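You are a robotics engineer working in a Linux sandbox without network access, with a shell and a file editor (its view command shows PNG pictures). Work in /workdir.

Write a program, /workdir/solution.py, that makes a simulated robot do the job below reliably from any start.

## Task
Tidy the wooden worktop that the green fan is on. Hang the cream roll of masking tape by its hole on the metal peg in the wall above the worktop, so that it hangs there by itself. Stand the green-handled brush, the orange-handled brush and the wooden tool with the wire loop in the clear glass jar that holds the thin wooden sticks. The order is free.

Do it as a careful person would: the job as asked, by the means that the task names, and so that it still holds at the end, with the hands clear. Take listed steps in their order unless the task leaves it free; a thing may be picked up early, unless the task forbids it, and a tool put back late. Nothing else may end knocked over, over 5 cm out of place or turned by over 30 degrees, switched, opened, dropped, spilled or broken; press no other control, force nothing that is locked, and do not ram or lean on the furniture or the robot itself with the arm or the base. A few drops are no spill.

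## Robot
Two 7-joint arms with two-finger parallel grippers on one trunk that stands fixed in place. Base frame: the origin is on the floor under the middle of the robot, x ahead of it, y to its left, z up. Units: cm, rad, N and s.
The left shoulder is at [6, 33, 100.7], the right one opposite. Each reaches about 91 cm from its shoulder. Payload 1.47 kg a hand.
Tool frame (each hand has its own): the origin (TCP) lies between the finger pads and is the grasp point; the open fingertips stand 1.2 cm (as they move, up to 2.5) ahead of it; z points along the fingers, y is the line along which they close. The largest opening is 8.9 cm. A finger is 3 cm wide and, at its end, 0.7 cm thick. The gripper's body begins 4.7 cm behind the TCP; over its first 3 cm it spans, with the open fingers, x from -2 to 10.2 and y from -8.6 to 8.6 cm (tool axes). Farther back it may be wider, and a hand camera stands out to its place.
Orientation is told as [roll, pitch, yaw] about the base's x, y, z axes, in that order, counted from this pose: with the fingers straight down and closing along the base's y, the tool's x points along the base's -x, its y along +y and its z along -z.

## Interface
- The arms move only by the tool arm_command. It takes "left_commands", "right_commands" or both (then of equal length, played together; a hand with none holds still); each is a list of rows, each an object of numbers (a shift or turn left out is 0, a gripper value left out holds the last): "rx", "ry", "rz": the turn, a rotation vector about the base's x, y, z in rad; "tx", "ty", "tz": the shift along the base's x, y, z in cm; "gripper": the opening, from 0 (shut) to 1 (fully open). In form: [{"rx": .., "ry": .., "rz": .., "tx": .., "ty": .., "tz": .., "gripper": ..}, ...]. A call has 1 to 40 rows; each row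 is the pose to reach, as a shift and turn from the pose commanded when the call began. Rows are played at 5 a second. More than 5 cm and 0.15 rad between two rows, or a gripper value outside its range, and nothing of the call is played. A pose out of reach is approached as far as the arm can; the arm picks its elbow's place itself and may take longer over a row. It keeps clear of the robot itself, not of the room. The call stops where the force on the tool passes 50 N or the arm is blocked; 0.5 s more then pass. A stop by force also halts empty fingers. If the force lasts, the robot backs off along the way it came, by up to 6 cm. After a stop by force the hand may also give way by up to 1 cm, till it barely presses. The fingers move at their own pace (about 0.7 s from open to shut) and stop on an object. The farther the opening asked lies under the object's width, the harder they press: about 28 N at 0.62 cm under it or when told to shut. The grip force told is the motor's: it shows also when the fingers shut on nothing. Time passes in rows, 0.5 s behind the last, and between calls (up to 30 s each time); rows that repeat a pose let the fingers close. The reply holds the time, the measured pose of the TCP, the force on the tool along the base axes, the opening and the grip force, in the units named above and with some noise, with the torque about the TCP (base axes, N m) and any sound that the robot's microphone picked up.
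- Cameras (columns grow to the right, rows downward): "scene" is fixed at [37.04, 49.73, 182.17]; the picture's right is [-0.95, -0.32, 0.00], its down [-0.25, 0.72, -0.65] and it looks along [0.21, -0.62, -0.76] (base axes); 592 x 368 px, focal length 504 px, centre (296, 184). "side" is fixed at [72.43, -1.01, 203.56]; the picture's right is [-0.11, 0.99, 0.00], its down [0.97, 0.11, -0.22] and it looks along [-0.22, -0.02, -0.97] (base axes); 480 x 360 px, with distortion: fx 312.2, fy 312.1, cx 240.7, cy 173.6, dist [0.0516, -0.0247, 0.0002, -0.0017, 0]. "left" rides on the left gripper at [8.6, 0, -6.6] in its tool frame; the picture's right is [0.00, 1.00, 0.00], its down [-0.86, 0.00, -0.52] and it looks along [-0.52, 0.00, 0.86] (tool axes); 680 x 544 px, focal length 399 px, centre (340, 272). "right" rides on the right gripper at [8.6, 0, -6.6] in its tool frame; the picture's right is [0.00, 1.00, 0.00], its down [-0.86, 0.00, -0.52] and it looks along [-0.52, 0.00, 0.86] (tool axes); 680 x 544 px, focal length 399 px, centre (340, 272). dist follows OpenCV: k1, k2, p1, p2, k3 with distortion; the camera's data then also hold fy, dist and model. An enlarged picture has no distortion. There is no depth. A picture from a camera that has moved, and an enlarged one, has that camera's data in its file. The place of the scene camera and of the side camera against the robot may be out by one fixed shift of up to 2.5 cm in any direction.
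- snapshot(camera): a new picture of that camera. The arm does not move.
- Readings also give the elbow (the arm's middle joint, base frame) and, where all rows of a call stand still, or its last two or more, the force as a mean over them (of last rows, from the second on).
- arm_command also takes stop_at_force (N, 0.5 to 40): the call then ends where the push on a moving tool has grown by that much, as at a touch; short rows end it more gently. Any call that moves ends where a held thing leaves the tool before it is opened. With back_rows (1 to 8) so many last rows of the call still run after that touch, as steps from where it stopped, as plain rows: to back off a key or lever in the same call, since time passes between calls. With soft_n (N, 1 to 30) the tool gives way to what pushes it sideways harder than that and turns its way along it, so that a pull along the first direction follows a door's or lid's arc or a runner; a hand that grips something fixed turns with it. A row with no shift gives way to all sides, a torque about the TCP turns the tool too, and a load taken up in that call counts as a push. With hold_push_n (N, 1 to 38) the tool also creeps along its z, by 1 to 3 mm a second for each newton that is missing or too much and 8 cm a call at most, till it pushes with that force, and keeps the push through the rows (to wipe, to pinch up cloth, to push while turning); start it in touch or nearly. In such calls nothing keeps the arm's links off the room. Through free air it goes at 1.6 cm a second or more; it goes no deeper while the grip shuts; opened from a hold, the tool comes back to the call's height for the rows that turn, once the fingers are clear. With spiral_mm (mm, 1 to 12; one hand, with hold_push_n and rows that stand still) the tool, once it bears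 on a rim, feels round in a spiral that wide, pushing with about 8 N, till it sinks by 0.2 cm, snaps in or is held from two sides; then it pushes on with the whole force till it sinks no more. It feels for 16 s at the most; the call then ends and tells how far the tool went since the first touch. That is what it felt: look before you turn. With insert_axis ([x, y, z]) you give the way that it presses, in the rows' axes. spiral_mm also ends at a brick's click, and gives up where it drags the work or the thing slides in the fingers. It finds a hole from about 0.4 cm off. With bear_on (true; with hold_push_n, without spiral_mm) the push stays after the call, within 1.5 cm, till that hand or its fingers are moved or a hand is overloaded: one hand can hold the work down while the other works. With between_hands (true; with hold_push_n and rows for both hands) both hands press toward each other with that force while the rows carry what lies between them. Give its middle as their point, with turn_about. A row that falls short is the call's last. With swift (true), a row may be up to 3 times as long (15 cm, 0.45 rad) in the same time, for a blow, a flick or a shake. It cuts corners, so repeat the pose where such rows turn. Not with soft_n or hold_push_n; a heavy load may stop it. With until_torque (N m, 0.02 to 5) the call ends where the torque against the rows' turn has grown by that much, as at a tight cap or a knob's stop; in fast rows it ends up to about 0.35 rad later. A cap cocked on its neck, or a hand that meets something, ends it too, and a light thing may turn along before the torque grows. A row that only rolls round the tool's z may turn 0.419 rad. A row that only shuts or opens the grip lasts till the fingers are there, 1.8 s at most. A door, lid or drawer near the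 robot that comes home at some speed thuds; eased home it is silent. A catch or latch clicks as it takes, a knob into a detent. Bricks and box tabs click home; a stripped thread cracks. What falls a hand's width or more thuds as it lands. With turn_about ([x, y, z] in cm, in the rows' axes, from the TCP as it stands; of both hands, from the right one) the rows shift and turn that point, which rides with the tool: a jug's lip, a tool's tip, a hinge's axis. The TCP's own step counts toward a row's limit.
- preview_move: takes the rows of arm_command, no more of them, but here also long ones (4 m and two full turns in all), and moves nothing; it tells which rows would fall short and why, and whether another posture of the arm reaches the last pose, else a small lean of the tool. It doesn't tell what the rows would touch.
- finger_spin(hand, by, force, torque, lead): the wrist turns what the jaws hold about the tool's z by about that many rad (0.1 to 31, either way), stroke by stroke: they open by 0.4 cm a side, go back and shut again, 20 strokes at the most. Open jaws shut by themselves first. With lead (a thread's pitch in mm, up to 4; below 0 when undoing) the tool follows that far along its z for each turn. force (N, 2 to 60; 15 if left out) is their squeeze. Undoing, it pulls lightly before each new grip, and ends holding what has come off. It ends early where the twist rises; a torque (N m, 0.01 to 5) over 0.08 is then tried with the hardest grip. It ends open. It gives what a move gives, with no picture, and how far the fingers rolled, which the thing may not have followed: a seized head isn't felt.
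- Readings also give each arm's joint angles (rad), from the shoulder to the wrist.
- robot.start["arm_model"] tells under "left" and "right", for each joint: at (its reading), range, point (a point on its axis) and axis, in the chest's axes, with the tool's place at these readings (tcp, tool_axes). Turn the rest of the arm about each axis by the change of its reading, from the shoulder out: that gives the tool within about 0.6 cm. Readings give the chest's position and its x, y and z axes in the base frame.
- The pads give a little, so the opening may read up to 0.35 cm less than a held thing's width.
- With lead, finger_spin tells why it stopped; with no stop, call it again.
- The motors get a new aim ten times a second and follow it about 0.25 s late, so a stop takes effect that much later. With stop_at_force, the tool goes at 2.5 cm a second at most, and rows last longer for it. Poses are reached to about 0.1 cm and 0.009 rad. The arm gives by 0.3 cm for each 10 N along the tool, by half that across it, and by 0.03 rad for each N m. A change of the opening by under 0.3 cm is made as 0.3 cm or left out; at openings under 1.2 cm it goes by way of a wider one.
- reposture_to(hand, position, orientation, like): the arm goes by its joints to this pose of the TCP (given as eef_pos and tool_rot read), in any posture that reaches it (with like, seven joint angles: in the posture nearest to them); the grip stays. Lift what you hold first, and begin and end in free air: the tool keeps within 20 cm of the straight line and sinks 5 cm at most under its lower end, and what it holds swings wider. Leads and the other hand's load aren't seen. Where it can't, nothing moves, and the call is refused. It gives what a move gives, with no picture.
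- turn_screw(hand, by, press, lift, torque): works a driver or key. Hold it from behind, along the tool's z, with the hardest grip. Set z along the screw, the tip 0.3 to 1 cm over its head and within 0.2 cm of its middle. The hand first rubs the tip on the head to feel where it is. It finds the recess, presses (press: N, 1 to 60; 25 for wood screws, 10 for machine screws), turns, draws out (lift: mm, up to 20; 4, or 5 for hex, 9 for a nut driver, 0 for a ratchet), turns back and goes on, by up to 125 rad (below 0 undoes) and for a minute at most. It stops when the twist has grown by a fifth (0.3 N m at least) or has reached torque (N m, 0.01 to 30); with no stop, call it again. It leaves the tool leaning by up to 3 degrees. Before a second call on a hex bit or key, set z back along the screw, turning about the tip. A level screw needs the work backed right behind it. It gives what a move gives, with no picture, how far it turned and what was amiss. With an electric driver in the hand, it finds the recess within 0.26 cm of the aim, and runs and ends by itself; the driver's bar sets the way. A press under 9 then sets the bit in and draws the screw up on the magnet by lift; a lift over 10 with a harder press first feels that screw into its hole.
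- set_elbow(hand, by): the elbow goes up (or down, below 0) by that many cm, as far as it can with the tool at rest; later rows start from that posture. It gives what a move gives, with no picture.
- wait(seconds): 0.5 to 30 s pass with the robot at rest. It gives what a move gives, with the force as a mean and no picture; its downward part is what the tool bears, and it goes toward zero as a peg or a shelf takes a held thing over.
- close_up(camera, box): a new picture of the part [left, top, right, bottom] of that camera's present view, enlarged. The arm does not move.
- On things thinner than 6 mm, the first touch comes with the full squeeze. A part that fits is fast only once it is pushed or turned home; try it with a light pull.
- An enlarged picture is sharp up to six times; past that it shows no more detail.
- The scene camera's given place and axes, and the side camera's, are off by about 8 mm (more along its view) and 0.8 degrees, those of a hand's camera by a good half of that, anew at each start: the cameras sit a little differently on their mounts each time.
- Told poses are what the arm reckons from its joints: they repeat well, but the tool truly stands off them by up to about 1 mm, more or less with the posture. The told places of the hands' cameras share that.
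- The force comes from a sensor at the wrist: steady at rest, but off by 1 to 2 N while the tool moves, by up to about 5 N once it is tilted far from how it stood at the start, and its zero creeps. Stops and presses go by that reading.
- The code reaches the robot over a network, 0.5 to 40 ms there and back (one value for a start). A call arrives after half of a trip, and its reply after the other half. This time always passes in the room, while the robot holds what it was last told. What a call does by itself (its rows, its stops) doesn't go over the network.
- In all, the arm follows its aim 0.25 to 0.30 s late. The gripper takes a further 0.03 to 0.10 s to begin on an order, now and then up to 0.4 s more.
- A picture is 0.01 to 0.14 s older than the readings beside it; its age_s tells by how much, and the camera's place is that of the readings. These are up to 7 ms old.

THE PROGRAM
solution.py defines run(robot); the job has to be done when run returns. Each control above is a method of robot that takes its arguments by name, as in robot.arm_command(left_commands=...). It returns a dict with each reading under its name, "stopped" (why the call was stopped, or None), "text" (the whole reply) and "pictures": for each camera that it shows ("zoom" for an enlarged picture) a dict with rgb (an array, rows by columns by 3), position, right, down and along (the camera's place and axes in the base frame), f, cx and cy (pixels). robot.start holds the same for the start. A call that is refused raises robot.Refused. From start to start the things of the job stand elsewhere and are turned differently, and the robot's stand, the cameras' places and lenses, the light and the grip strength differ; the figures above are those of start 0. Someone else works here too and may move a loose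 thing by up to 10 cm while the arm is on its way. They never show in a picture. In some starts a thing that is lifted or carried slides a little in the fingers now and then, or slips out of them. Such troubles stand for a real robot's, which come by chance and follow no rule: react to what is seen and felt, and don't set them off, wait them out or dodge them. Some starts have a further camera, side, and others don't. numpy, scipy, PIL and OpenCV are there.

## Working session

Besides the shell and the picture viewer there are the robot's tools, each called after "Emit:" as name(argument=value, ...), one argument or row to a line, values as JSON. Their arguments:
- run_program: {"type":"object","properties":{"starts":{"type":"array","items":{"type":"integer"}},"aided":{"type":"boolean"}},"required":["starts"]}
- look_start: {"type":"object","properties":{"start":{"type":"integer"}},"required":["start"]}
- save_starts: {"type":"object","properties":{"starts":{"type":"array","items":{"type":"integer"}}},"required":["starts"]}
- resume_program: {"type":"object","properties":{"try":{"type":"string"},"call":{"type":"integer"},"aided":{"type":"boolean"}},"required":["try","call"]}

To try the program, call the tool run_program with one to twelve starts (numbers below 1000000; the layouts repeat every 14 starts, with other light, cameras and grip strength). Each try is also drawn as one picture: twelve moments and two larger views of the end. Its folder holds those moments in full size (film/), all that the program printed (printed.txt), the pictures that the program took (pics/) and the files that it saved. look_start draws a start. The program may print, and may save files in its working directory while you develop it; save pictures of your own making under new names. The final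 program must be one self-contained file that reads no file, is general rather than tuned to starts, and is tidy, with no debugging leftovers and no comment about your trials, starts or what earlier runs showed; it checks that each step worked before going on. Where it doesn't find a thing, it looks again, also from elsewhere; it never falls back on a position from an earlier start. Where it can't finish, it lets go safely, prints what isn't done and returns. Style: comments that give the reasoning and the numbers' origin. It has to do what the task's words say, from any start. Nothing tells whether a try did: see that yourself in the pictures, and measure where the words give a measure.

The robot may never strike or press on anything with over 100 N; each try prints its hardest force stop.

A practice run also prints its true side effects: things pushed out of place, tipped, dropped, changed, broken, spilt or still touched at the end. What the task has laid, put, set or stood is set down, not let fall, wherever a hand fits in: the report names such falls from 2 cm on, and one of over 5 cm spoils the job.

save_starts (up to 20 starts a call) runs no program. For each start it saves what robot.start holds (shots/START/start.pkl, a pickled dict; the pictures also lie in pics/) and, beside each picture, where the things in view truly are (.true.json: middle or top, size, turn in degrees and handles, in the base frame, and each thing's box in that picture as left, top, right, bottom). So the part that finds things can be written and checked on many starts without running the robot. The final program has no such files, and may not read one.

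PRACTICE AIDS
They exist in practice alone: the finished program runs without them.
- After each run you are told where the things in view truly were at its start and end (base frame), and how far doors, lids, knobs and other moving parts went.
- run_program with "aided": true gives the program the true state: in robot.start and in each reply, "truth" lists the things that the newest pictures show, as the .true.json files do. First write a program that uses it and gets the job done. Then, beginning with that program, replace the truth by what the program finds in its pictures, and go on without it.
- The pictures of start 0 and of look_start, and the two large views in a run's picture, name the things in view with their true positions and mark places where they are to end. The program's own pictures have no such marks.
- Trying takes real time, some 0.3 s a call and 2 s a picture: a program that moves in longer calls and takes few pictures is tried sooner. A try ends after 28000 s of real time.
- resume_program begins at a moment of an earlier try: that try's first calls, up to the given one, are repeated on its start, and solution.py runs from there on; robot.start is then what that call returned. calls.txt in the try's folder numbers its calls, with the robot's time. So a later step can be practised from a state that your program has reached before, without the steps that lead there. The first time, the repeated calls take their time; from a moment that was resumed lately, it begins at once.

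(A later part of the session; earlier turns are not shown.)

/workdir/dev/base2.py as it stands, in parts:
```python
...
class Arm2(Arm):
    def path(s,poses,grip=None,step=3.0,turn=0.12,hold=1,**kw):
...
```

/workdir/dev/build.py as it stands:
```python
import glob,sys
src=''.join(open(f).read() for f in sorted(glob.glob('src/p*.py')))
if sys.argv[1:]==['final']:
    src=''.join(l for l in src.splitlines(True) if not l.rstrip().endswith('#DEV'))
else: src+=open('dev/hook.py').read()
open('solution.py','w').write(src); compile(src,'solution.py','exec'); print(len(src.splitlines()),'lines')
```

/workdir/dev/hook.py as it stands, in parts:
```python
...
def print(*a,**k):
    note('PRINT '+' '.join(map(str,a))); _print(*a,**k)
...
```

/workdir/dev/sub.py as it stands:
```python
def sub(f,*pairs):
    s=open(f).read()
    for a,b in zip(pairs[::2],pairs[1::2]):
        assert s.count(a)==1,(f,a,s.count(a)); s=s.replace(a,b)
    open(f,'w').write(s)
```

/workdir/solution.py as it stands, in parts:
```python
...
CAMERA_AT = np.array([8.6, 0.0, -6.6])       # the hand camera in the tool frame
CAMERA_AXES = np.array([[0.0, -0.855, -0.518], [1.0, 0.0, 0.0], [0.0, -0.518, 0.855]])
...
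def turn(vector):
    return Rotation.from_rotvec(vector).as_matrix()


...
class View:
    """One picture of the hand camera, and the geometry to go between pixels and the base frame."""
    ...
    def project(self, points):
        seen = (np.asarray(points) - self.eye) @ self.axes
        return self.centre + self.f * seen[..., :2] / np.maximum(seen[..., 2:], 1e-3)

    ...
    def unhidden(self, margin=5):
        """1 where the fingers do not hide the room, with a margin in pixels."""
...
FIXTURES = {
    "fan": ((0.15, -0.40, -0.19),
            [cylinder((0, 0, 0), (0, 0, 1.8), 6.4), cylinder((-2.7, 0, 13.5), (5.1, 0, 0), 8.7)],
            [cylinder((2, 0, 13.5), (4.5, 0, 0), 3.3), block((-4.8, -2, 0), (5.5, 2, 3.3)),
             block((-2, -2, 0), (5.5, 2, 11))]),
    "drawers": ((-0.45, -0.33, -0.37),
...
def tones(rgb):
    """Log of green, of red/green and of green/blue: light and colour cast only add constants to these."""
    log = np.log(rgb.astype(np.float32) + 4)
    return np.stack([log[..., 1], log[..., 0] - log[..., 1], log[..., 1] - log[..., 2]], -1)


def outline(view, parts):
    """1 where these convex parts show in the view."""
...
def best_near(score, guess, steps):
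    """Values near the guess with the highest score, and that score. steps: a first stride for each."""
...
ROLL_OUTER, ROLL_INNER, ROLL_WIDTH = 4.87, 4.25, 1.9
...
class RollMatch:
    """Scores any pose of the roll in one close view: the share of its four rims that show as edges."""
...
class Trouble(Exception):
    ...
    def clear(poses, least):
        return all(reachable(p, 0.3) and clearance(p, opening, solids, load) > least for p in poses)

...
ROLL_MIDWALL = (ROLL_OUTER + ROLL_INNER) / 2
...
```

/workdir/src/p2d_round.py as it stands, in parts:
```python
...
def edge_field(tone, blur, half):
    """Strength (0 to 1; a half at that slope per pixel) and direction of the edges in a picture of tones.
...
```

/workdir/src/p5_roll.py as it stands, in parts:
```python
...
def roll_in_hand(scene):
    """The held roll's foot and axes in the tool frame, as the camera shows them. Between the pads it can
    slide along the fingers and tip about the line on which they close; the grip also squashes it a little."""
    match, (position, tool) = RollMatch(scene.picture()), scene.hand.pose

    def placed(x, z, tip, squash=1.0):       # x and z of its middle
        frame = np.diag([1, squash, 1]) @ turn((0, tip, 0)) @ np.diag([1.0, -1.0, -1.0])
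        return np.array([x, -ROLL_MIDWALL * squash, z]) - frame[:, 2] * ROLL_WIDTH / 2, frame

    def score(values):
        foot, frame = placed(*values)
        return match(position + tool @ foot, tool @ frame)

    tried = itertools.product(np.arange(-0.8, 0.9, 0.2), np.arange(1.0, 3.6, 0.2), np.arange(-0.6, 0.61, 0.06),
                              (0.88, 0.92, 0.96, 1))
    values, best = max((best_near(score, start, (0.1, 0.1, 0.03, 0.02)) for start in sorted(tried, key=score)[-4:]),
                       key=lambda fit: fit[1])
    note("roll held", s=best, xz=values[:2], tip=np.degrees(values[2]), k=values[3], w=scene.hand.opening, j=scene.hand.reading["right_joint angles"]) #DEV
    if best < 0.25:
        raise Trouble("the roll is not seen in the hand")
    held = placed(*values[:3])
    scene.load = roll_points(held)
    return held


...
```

```bash
cd /workdir; ls runs/022_start5319/pics | grep png | tr '\n' ' '; echo; cat > dev/pics.py <<'EOF'
import sys, glob, cv2, numpy as np
d, first, last = sys.argv[1], int(sys.argv[2]), int(sys.argv[3])
cols = int(sys.argv[4]) if len(sys.argv) > 4 else 5
import json, os, re
ps = [p for p in sorted(glob.glob(f'runs/{d}/pics/*.png')) if re.search('right|zoom', os.path.basename(p))]
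ps = [p for p in ps if first <= int(os.path.basename(p)[:3]) <= last]
w = 1500 // cols; h = w * 4 // 5
tiles = []
for p in ps:
    t = cv2.resize(cv2.imread(p), (w, h), interpolation=cv2.INTER_AREA)
    cv2.putText(t, os.path.basename(p)[:-4], (4, 18), 0, 0.6, (0, 255, 255), 2)
    tiles.append(t)
while len(tiles) % cols: tiles.append(np.zeros_like(tiles[0]))
cv2.imwrite('dev/m1.png', np.vstack([np.hstack(tiles[i:i+cols]) for i in range(0, len(tiles), cols)]))
print(len(ps))
EOF
grep -c snapshot runs/022_start5319/calls.txt
```

```text
000_left.png 000_right.png 000_scene.png 000_side.png 002_right.png 005_right.png 008_right.png 013_right.png 019_right.png 024_right.png 029_right.png 033_right.png 034_zoom.png 039_right.png 044_right.png 047_right.png 051_zoom.png 054_zoom.png 063_right.png 070_right.png 073_right.png 079_right.png 084_right.png 089_right.png 093_right.png 094_zoom.png 097_right.png 098_zoom.png 104_right.png 107_right.png 113_right.png 131_right.png 135_right.png 141_right.png 152_right.png 153_right.png 158_right.png 165_zoom.png 169_right.png 170_zoom.png 176_right.png 179_right.png 186_right.png 196_right.png 197_right.png 202_right.png 208_zoom.png 213_right.png 214_zoom.png 219_right.png 222_right.png 230_right.png 241_right.png 242_right.png 247_right.png 253_zoom.png 260_right.png 264_right.png 277_right.png 281_right.png 287_right.png 290_right.png 294_right.png 298_right.png 299_zoom.png 303_zoom.png 306_zoom.png 312_zoom.png 316_right.png 319_right.png 324_right.png 327_right.png 332_right.png 336_right.png 337_zoom.png 341_zoom.png 345_zoom.png 350_right.png 354_right.png 362_right.png 365_right.png 370_right.png 374_right.png 378_right.png 382_right.png 383_zoom.png 387_zoom.png 390_zoom.png 395_right.png 399_right.png 404_right.png 416_zoom.png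 421_zoom.png 424_zoom.png 429_zoom.png 433_right.png 436_right.png 441_right.png 445_right.png 449_right.png 452_right.png 453_zoom.png 457_zoom.png 460_zoom.png 465_zoom.png 469_zoom.png 472_zoom.png 477_zoom.png 481_right.png 484_right.png 490_right.png 494_right.png 498_right.png 502_right.png 503_zoom.png 507_zoom.png 510_zoom.png 
79
```

View /workdir/runs/022_start5319/film.png

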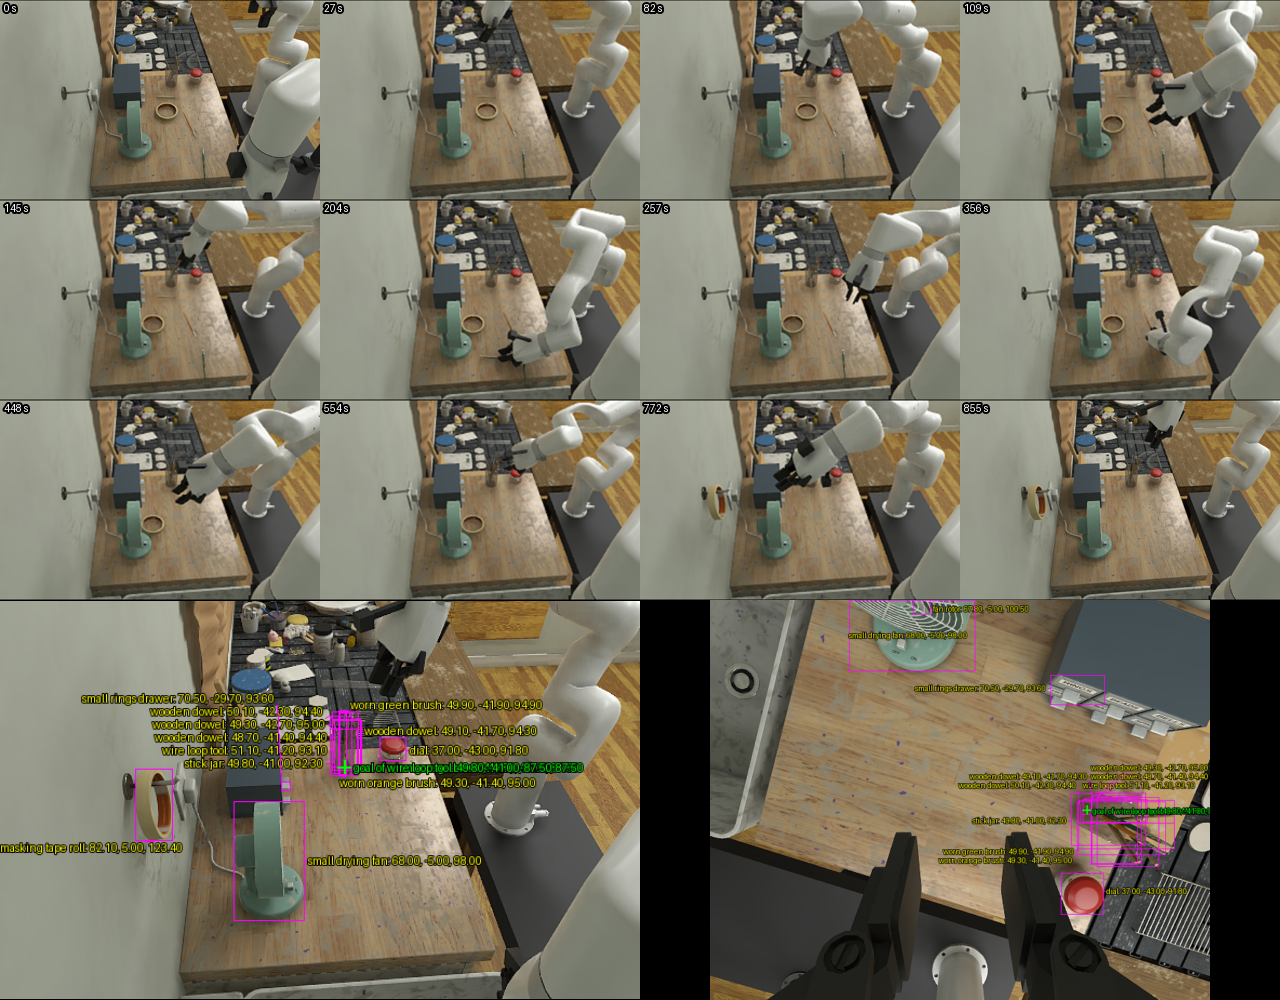

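```bash
cd /workdir && python - <<'EOF'
import cv2, numpy as np
d='runs/022_start5319/pics/'
ids=[63,260,264,277,350,354,362,395,399]
t=[]
for i in ids:
    im=cv2.resize(cv2.imread(f'{d}{i:03d}_right.png'),(500,400),interpolation=cv2.INTER_AREA)
    cv2.putText(im,str(i),(4,20),0,0.7,(0,255,255),2); t.append(im)
cv2.imwrite('dev/m1.png',np.vstack([np.hstack(t[i:i+3]) for i in range(0,9,3)]))
EOF
cat runs/022_start5319/pics/264_right.json; echo; cat runs/022_start5319/pics/354_right.json; sed -n 225,258p runs/022_start5319/calls.txt | tr '\n' ';'
```

```text
{"position": [58.59, -24.37, 99.03], "right": [-0.9659, -0.2588, 0.0036], "down": [-0.219, 0.8246, 0.5216], "along": [-0.138, 0.503, -0.8532], "f": 399.1, "cx": 340.0, "cy": 272.0, "age_s": 0.043}
{"position": [58.74, -24.28, 99.1], "right": [-0.9645, -0.2642, -0.0004], "down": [-0.226, 0.8244, 0.5188], "along": [-0.1367, 0.5004, -0.8549], "f": 399.1, "cx": 340.0, "cy": 272.0, "age_s": 0.043}225 408.5 s arm_command;226 410.2 s arm_command;227 411.7 s arm_command;228 411.7 s snapshot;229 412.9 s preview_move;230 415.6 s arm_command;231 418.1 s arm_command;232 422.6 s arm_command;233 424.1 s arm_command;234 425.6 s arm_command;235 425.8 s preview_move;236 431.1 s arm_command;237 432.4 s arm_command;238 432.5 s preview_move;239 437.6 s arm_command;240 437.7 s snapshot;241 437.8 s preview_move;242 440.9 s arm_command;243 442.2 s reposture_to;244 442.2 s snapshot;245 442.4 s preview_move;246 447.7 s arm_command;247 449.1 s arm_command;248 451.8 s reposture_to;249 451.9 s snapshot;250 452.0 s preview_move;251 455.7 s arm_command;252 455.7 s snapshot;253 456.0 s preview_move;254 459.3 s arm_command;255 461.3 s reposture_to;256 461.3 s snapshot;257 473.9 s preview_move;258 477.9 s arm_command;
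```

View /workdir/dev/m1.png

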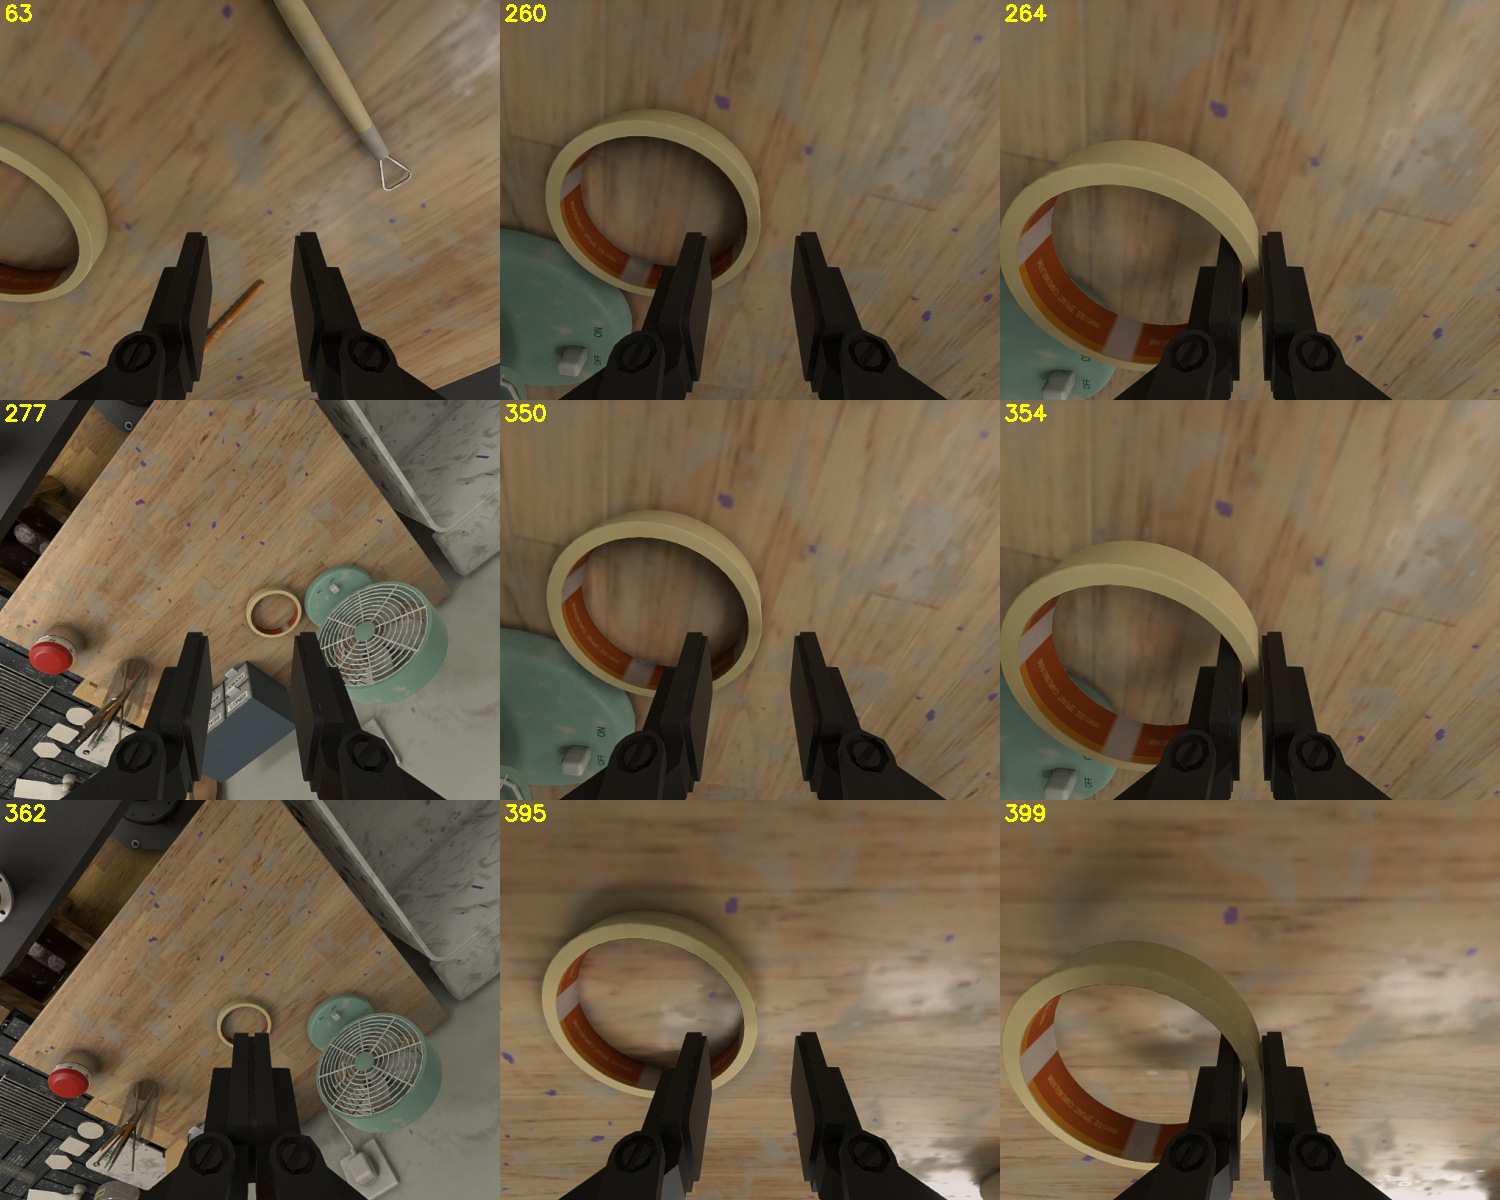

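```bash
cd /workdir && cat > dev/t_inhand.py <<'EOF'
import json, sys, glob, os, types
import numpy as np, cv2
exec(open('solution.py').read())
def load(path, opening):
    m = json.load(open(path[:-4] + '.json'))
    m['rgb'] = cv2.imread(path)[..., ::-1]
    cam = np.column_stack([m['right'], m['down'], m['along']])
    tool = Rotation.from_matrix(cam @ CAMERA_AXES.T).as_matrix()
    pos = np.array(m['position']) - tool @ CAMERA_AT
    return View(m, (pos, tool), opening, np.zeros(6))
def fit(view):
    match, (position, tool) = RollMatch(view), view.tool_pose
    def placed(x, z, tip, squash=1.0):
        frame = np.diag([1, squash, 1]) @ turn((0, tip, 0)) @ np.diag([1.0, -1.0, -1.0])
        return np.array([x, -ROLL_MIDWALL * squash, z]) - frame[:, 2] * ROLL_WIDTH / 2, frame
    def score(values):
        foot, frame = placed(*values)
        return match(position + tool @ foot, tool @ frame)
    tried = itertools.product(np.arange(-0.8, 0.9, 0.2), np.arange(1.0, 3.6, 0.2), np.arange(-0.6, 0.61, 0.06), (0.88, 0.92, 0.96, 1))
    values, best = max((best_near(score, start, (0.1, 0.1, 0.03, 0.02)) for start in sorted(tried, key=score)[-4:]), key=lambda fit: fit[1])
    foot, frame = placed(*values)
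    return values, best, view.project(position + (foot + match.rims @ frame.T) @ tool.T)
if __name__ == '__main__':
    tiles = []
    for i in (264, 354, 399):
        for masked in (True, False):
            v = load(f'runs/022_start5319/pics/{i:03d}_right.png', 0.85)
            fan = [p + np.array([68, -5, 87.0]) for p in FIXTURES['fan'][1] + FIXTURES['fan'][2]]
            v.tone = tones(v.rgb); v.clear = v.unhidden() * (1 - outline(v, fan) * masked)
            values, best, px = fit(v)
            print(i, masked, values.round(2), round(best, 3), 'clear share', v.clear.mean().round(2))
            im = (v.rgb[..., ::-1] * (0.4 + 0.6 * v.clear[..., None])).astype(np.uint8).copy()
            for p in px.reshape(-1, 2): cv2.circle(im, tuple(int(a) for a in p), 2, (0, 255, 0), -1)
            tiles.append(cv2.resize(im, (450, 360)))
    cv2.imwrite('dev/m1.png', np.vstack([np.hstack(tiles[0::2]), np.hstack(tiles[1::2])]))
EOF
python dev/t_inhand.py
```

```text
264 True [ 0.23  2.13 -0.01  0.94] 0.229 clear share 0.79
264 False [ 0.43  1.55 -0.04  0.89] 0.367 clear share 0.87
354 True [ 0.22  2.15 -0.    0.94] 0.23 clear share 0.79
354 False [ 0.4   1.57 -0.04  0.89] 0.375 clear share 0.87
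399 True [ 0.33  1.75 -0.04  0.9 ] 0.354 clear share 0.87
399 False [ 0.33  1.75 -0.04  0.9 ] 0.354 clear share 0.87
```

View /workdir/dev/m1.png

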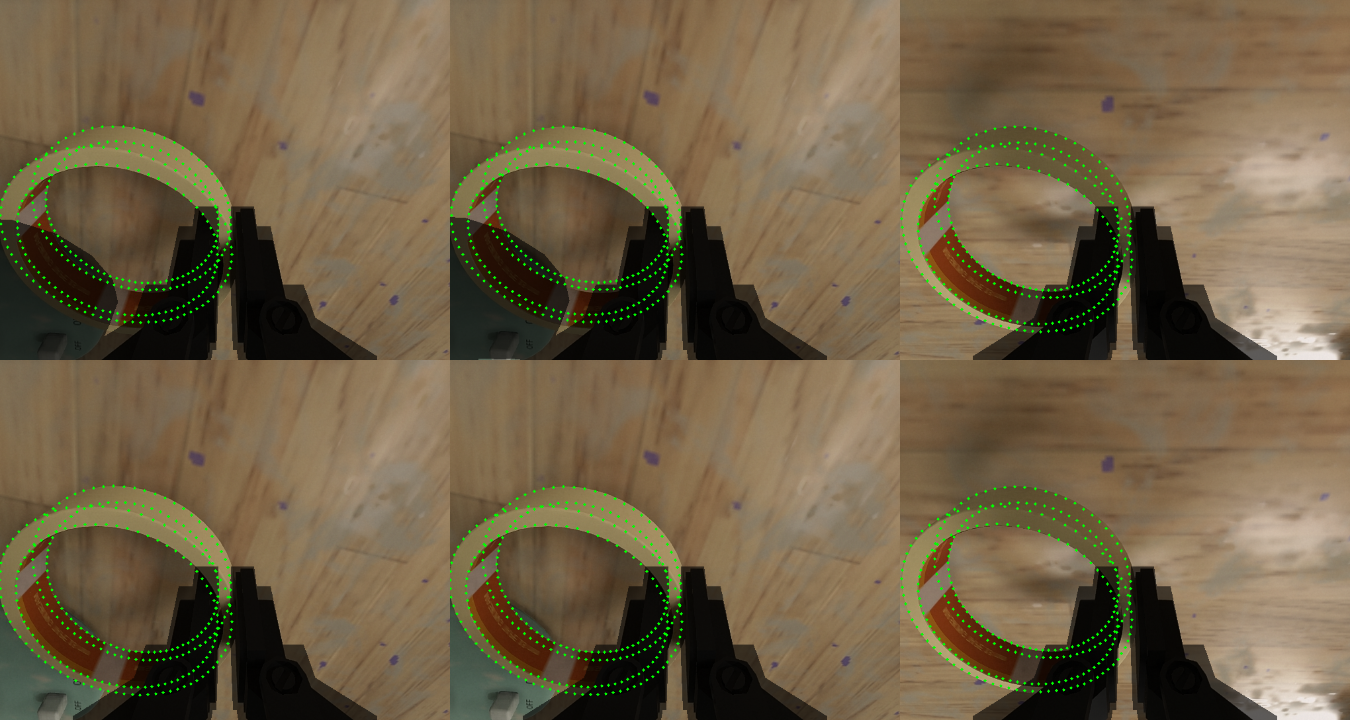

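```bash
cd /workdir && cat dev/sub.py && grep -n "view.clear\[..., None\]" src/*.py && cat > dev/t_inhand2.py <<'EOF'
import sys
sys.argv = sys.argv[:1]
__name__ = 'x'
exec(open('dev/t_inhand.py').read())
from multiprocessing import Pool
def one(p):
    v = load(p, 0.85)
    pos, tool = v.tool_pose
    low = pos[2] < 93.2 and tool[2, 2] < -0.9
    atpeg = abs(tool[2, 2]) < 0.45 and pos[2] > 115 and pos[0] > 58 and tool[2, 0] > 0.8
    if not (low or atpeg): return None
    v.tone = tones(v.rgb); v.clear = v.unhidden()
    values, best, px = fit(v)
    return p, 'low' if low else 'peg', round(pos[2], 1), values.round(2), round(best, 2)
out = []
for p in sorted(glob.glob('runs/02[12]_start*/pics/*_right.png')):
    r = one(p)
    if r: out.append(r)
import pickle; pickle.dump(out, open('dev/inhand.pkl', 'wb'))
for kind in ('low', 'peg'):
    print(kind, sorted((r[4], r[2]) for r in out if r[1] == kind))
EOF
time python dev/t_inhand2.py 2>&1 | sed 's/np.float64//g; s/[()]//g; s/, /,/g'
```

```text
def sub(f,*pairs):
    s=open(f).read()
    for a,b in zip(pairs[::2],pairs[1::2]):
        assert s.count(a)==1,(f,a,s.count(a)); s=s.replace(a,b)
    open(f,'w').write(s)
src/p2d_round.py:65:        self.view, self.field = view, edge_field(view.tone, 2.5, 0.015) * view.clear[..., None]
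low [0.05,92.3,0.07,92.2,0.07,92.2,0.07,92.3,0.08,92.1,0.08,92.2,0.08,92.2,0.09,92.2,0.1,92.2,0.1,92.2,0.1,92.3,0.11,92.1,0.11,92.2,0.11,92.2,0.12,92.1,0.13,92.1,0.13,92.2,0.14,92.1,0.14,92.1,0.14,92.1,0.14,92.3,0.14,92.3,0.15,92.2,0.15,92.2,0.15,92.3,0.16,92.1,0.16,92.3,0.16,92.5,0.17,91.9,0.18,92.1,0.19,92.3,0.22,92.2,0.22,92.2,0.24,92.2,0.33,92.1,0.34,92.4,0.35,92.3,0.35,92.5,0.36,92.2,0.36,92.5,0.37,92.4,0.37,92.4,0.37,92.5,0.37,92.5,0.37,92.5,0.37,92.5,0.37,92.5,0.38,92.3,0.38,92.3,0.39,92.3,0.39,92.4,0.39,92.4,0.39,92.4,0.39,92.5,0.4,92.4,0.41,92.3,0.41,92.4,0.41,92.4,0.41,92.5,0.42,92.3,0.42,92.4,0.43,92.4,0.44,92.5]
peg [0.31,126.2,0.31,126.6,0.34,126.9,0.35,126.6,0.35,126.6,0.36,126.4,0.36,126.5,0.36,126.7,0.36,126.9,0.36,127.0,0.37,126.2,0.37,126.5,0.37,126.6,0.37,126.8,0.38,126.4,0.39,126.5,0.39,126.7,0.4,126.3,0.4,126.6,0.4,126.6,0.4,126.9,0.41,126.5,0.41,126.6,0.43,127.1]
real	1m46.789s
user	1m44.345s
sys	0m1.071s
```

```bash
cd /workdir && python - <<'EOF'
exec(open('dev/sub.py').read())
sub('src/p2d_round.py',
"""        self.view, self.field = view, edge_field(view.tone, 2.5, 0.015) * view.clear[..., None]
""",
"""        # In the hand or on the peg, the roll is in front of the fixtures: only the fingers can hide it.
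        self.view, self.field = view, edge_field(view.tone, 2.5, 0.015) * view.unhidden()[..., None]
""")
sub('src/p5_roll.py', """    if best < 0.25:
""", """    if best < 0.25:     # the fingers hide half of the rims, so a held roll scores 0.3 to 0.45
""")
EOF
python dev/build.py final && diff dev/final_v1.py solution.py; awk 'length>120' solution.py | wc -l; cp solution.py dev/final_v2.py
```

```text
1548 lines
572c572,573
<         self.view, self.field = view, edge_field(view.tone, 2.5, 0.015) * view.clear[..., None]
---
>         # In the hand or on the peg, the roll is in front of the fixtures: only the fingers can hide it.
>         self.view, self.field = view, edge_field(view.tone, 2.5, 0.015) * view.unhidden()[..., None]
1119c1120
<     if best < 0.25:
---
>     if best < 0.25:     # the fingers hide half of the rims, so a held roll scores 0.3 to 0.45
0
```

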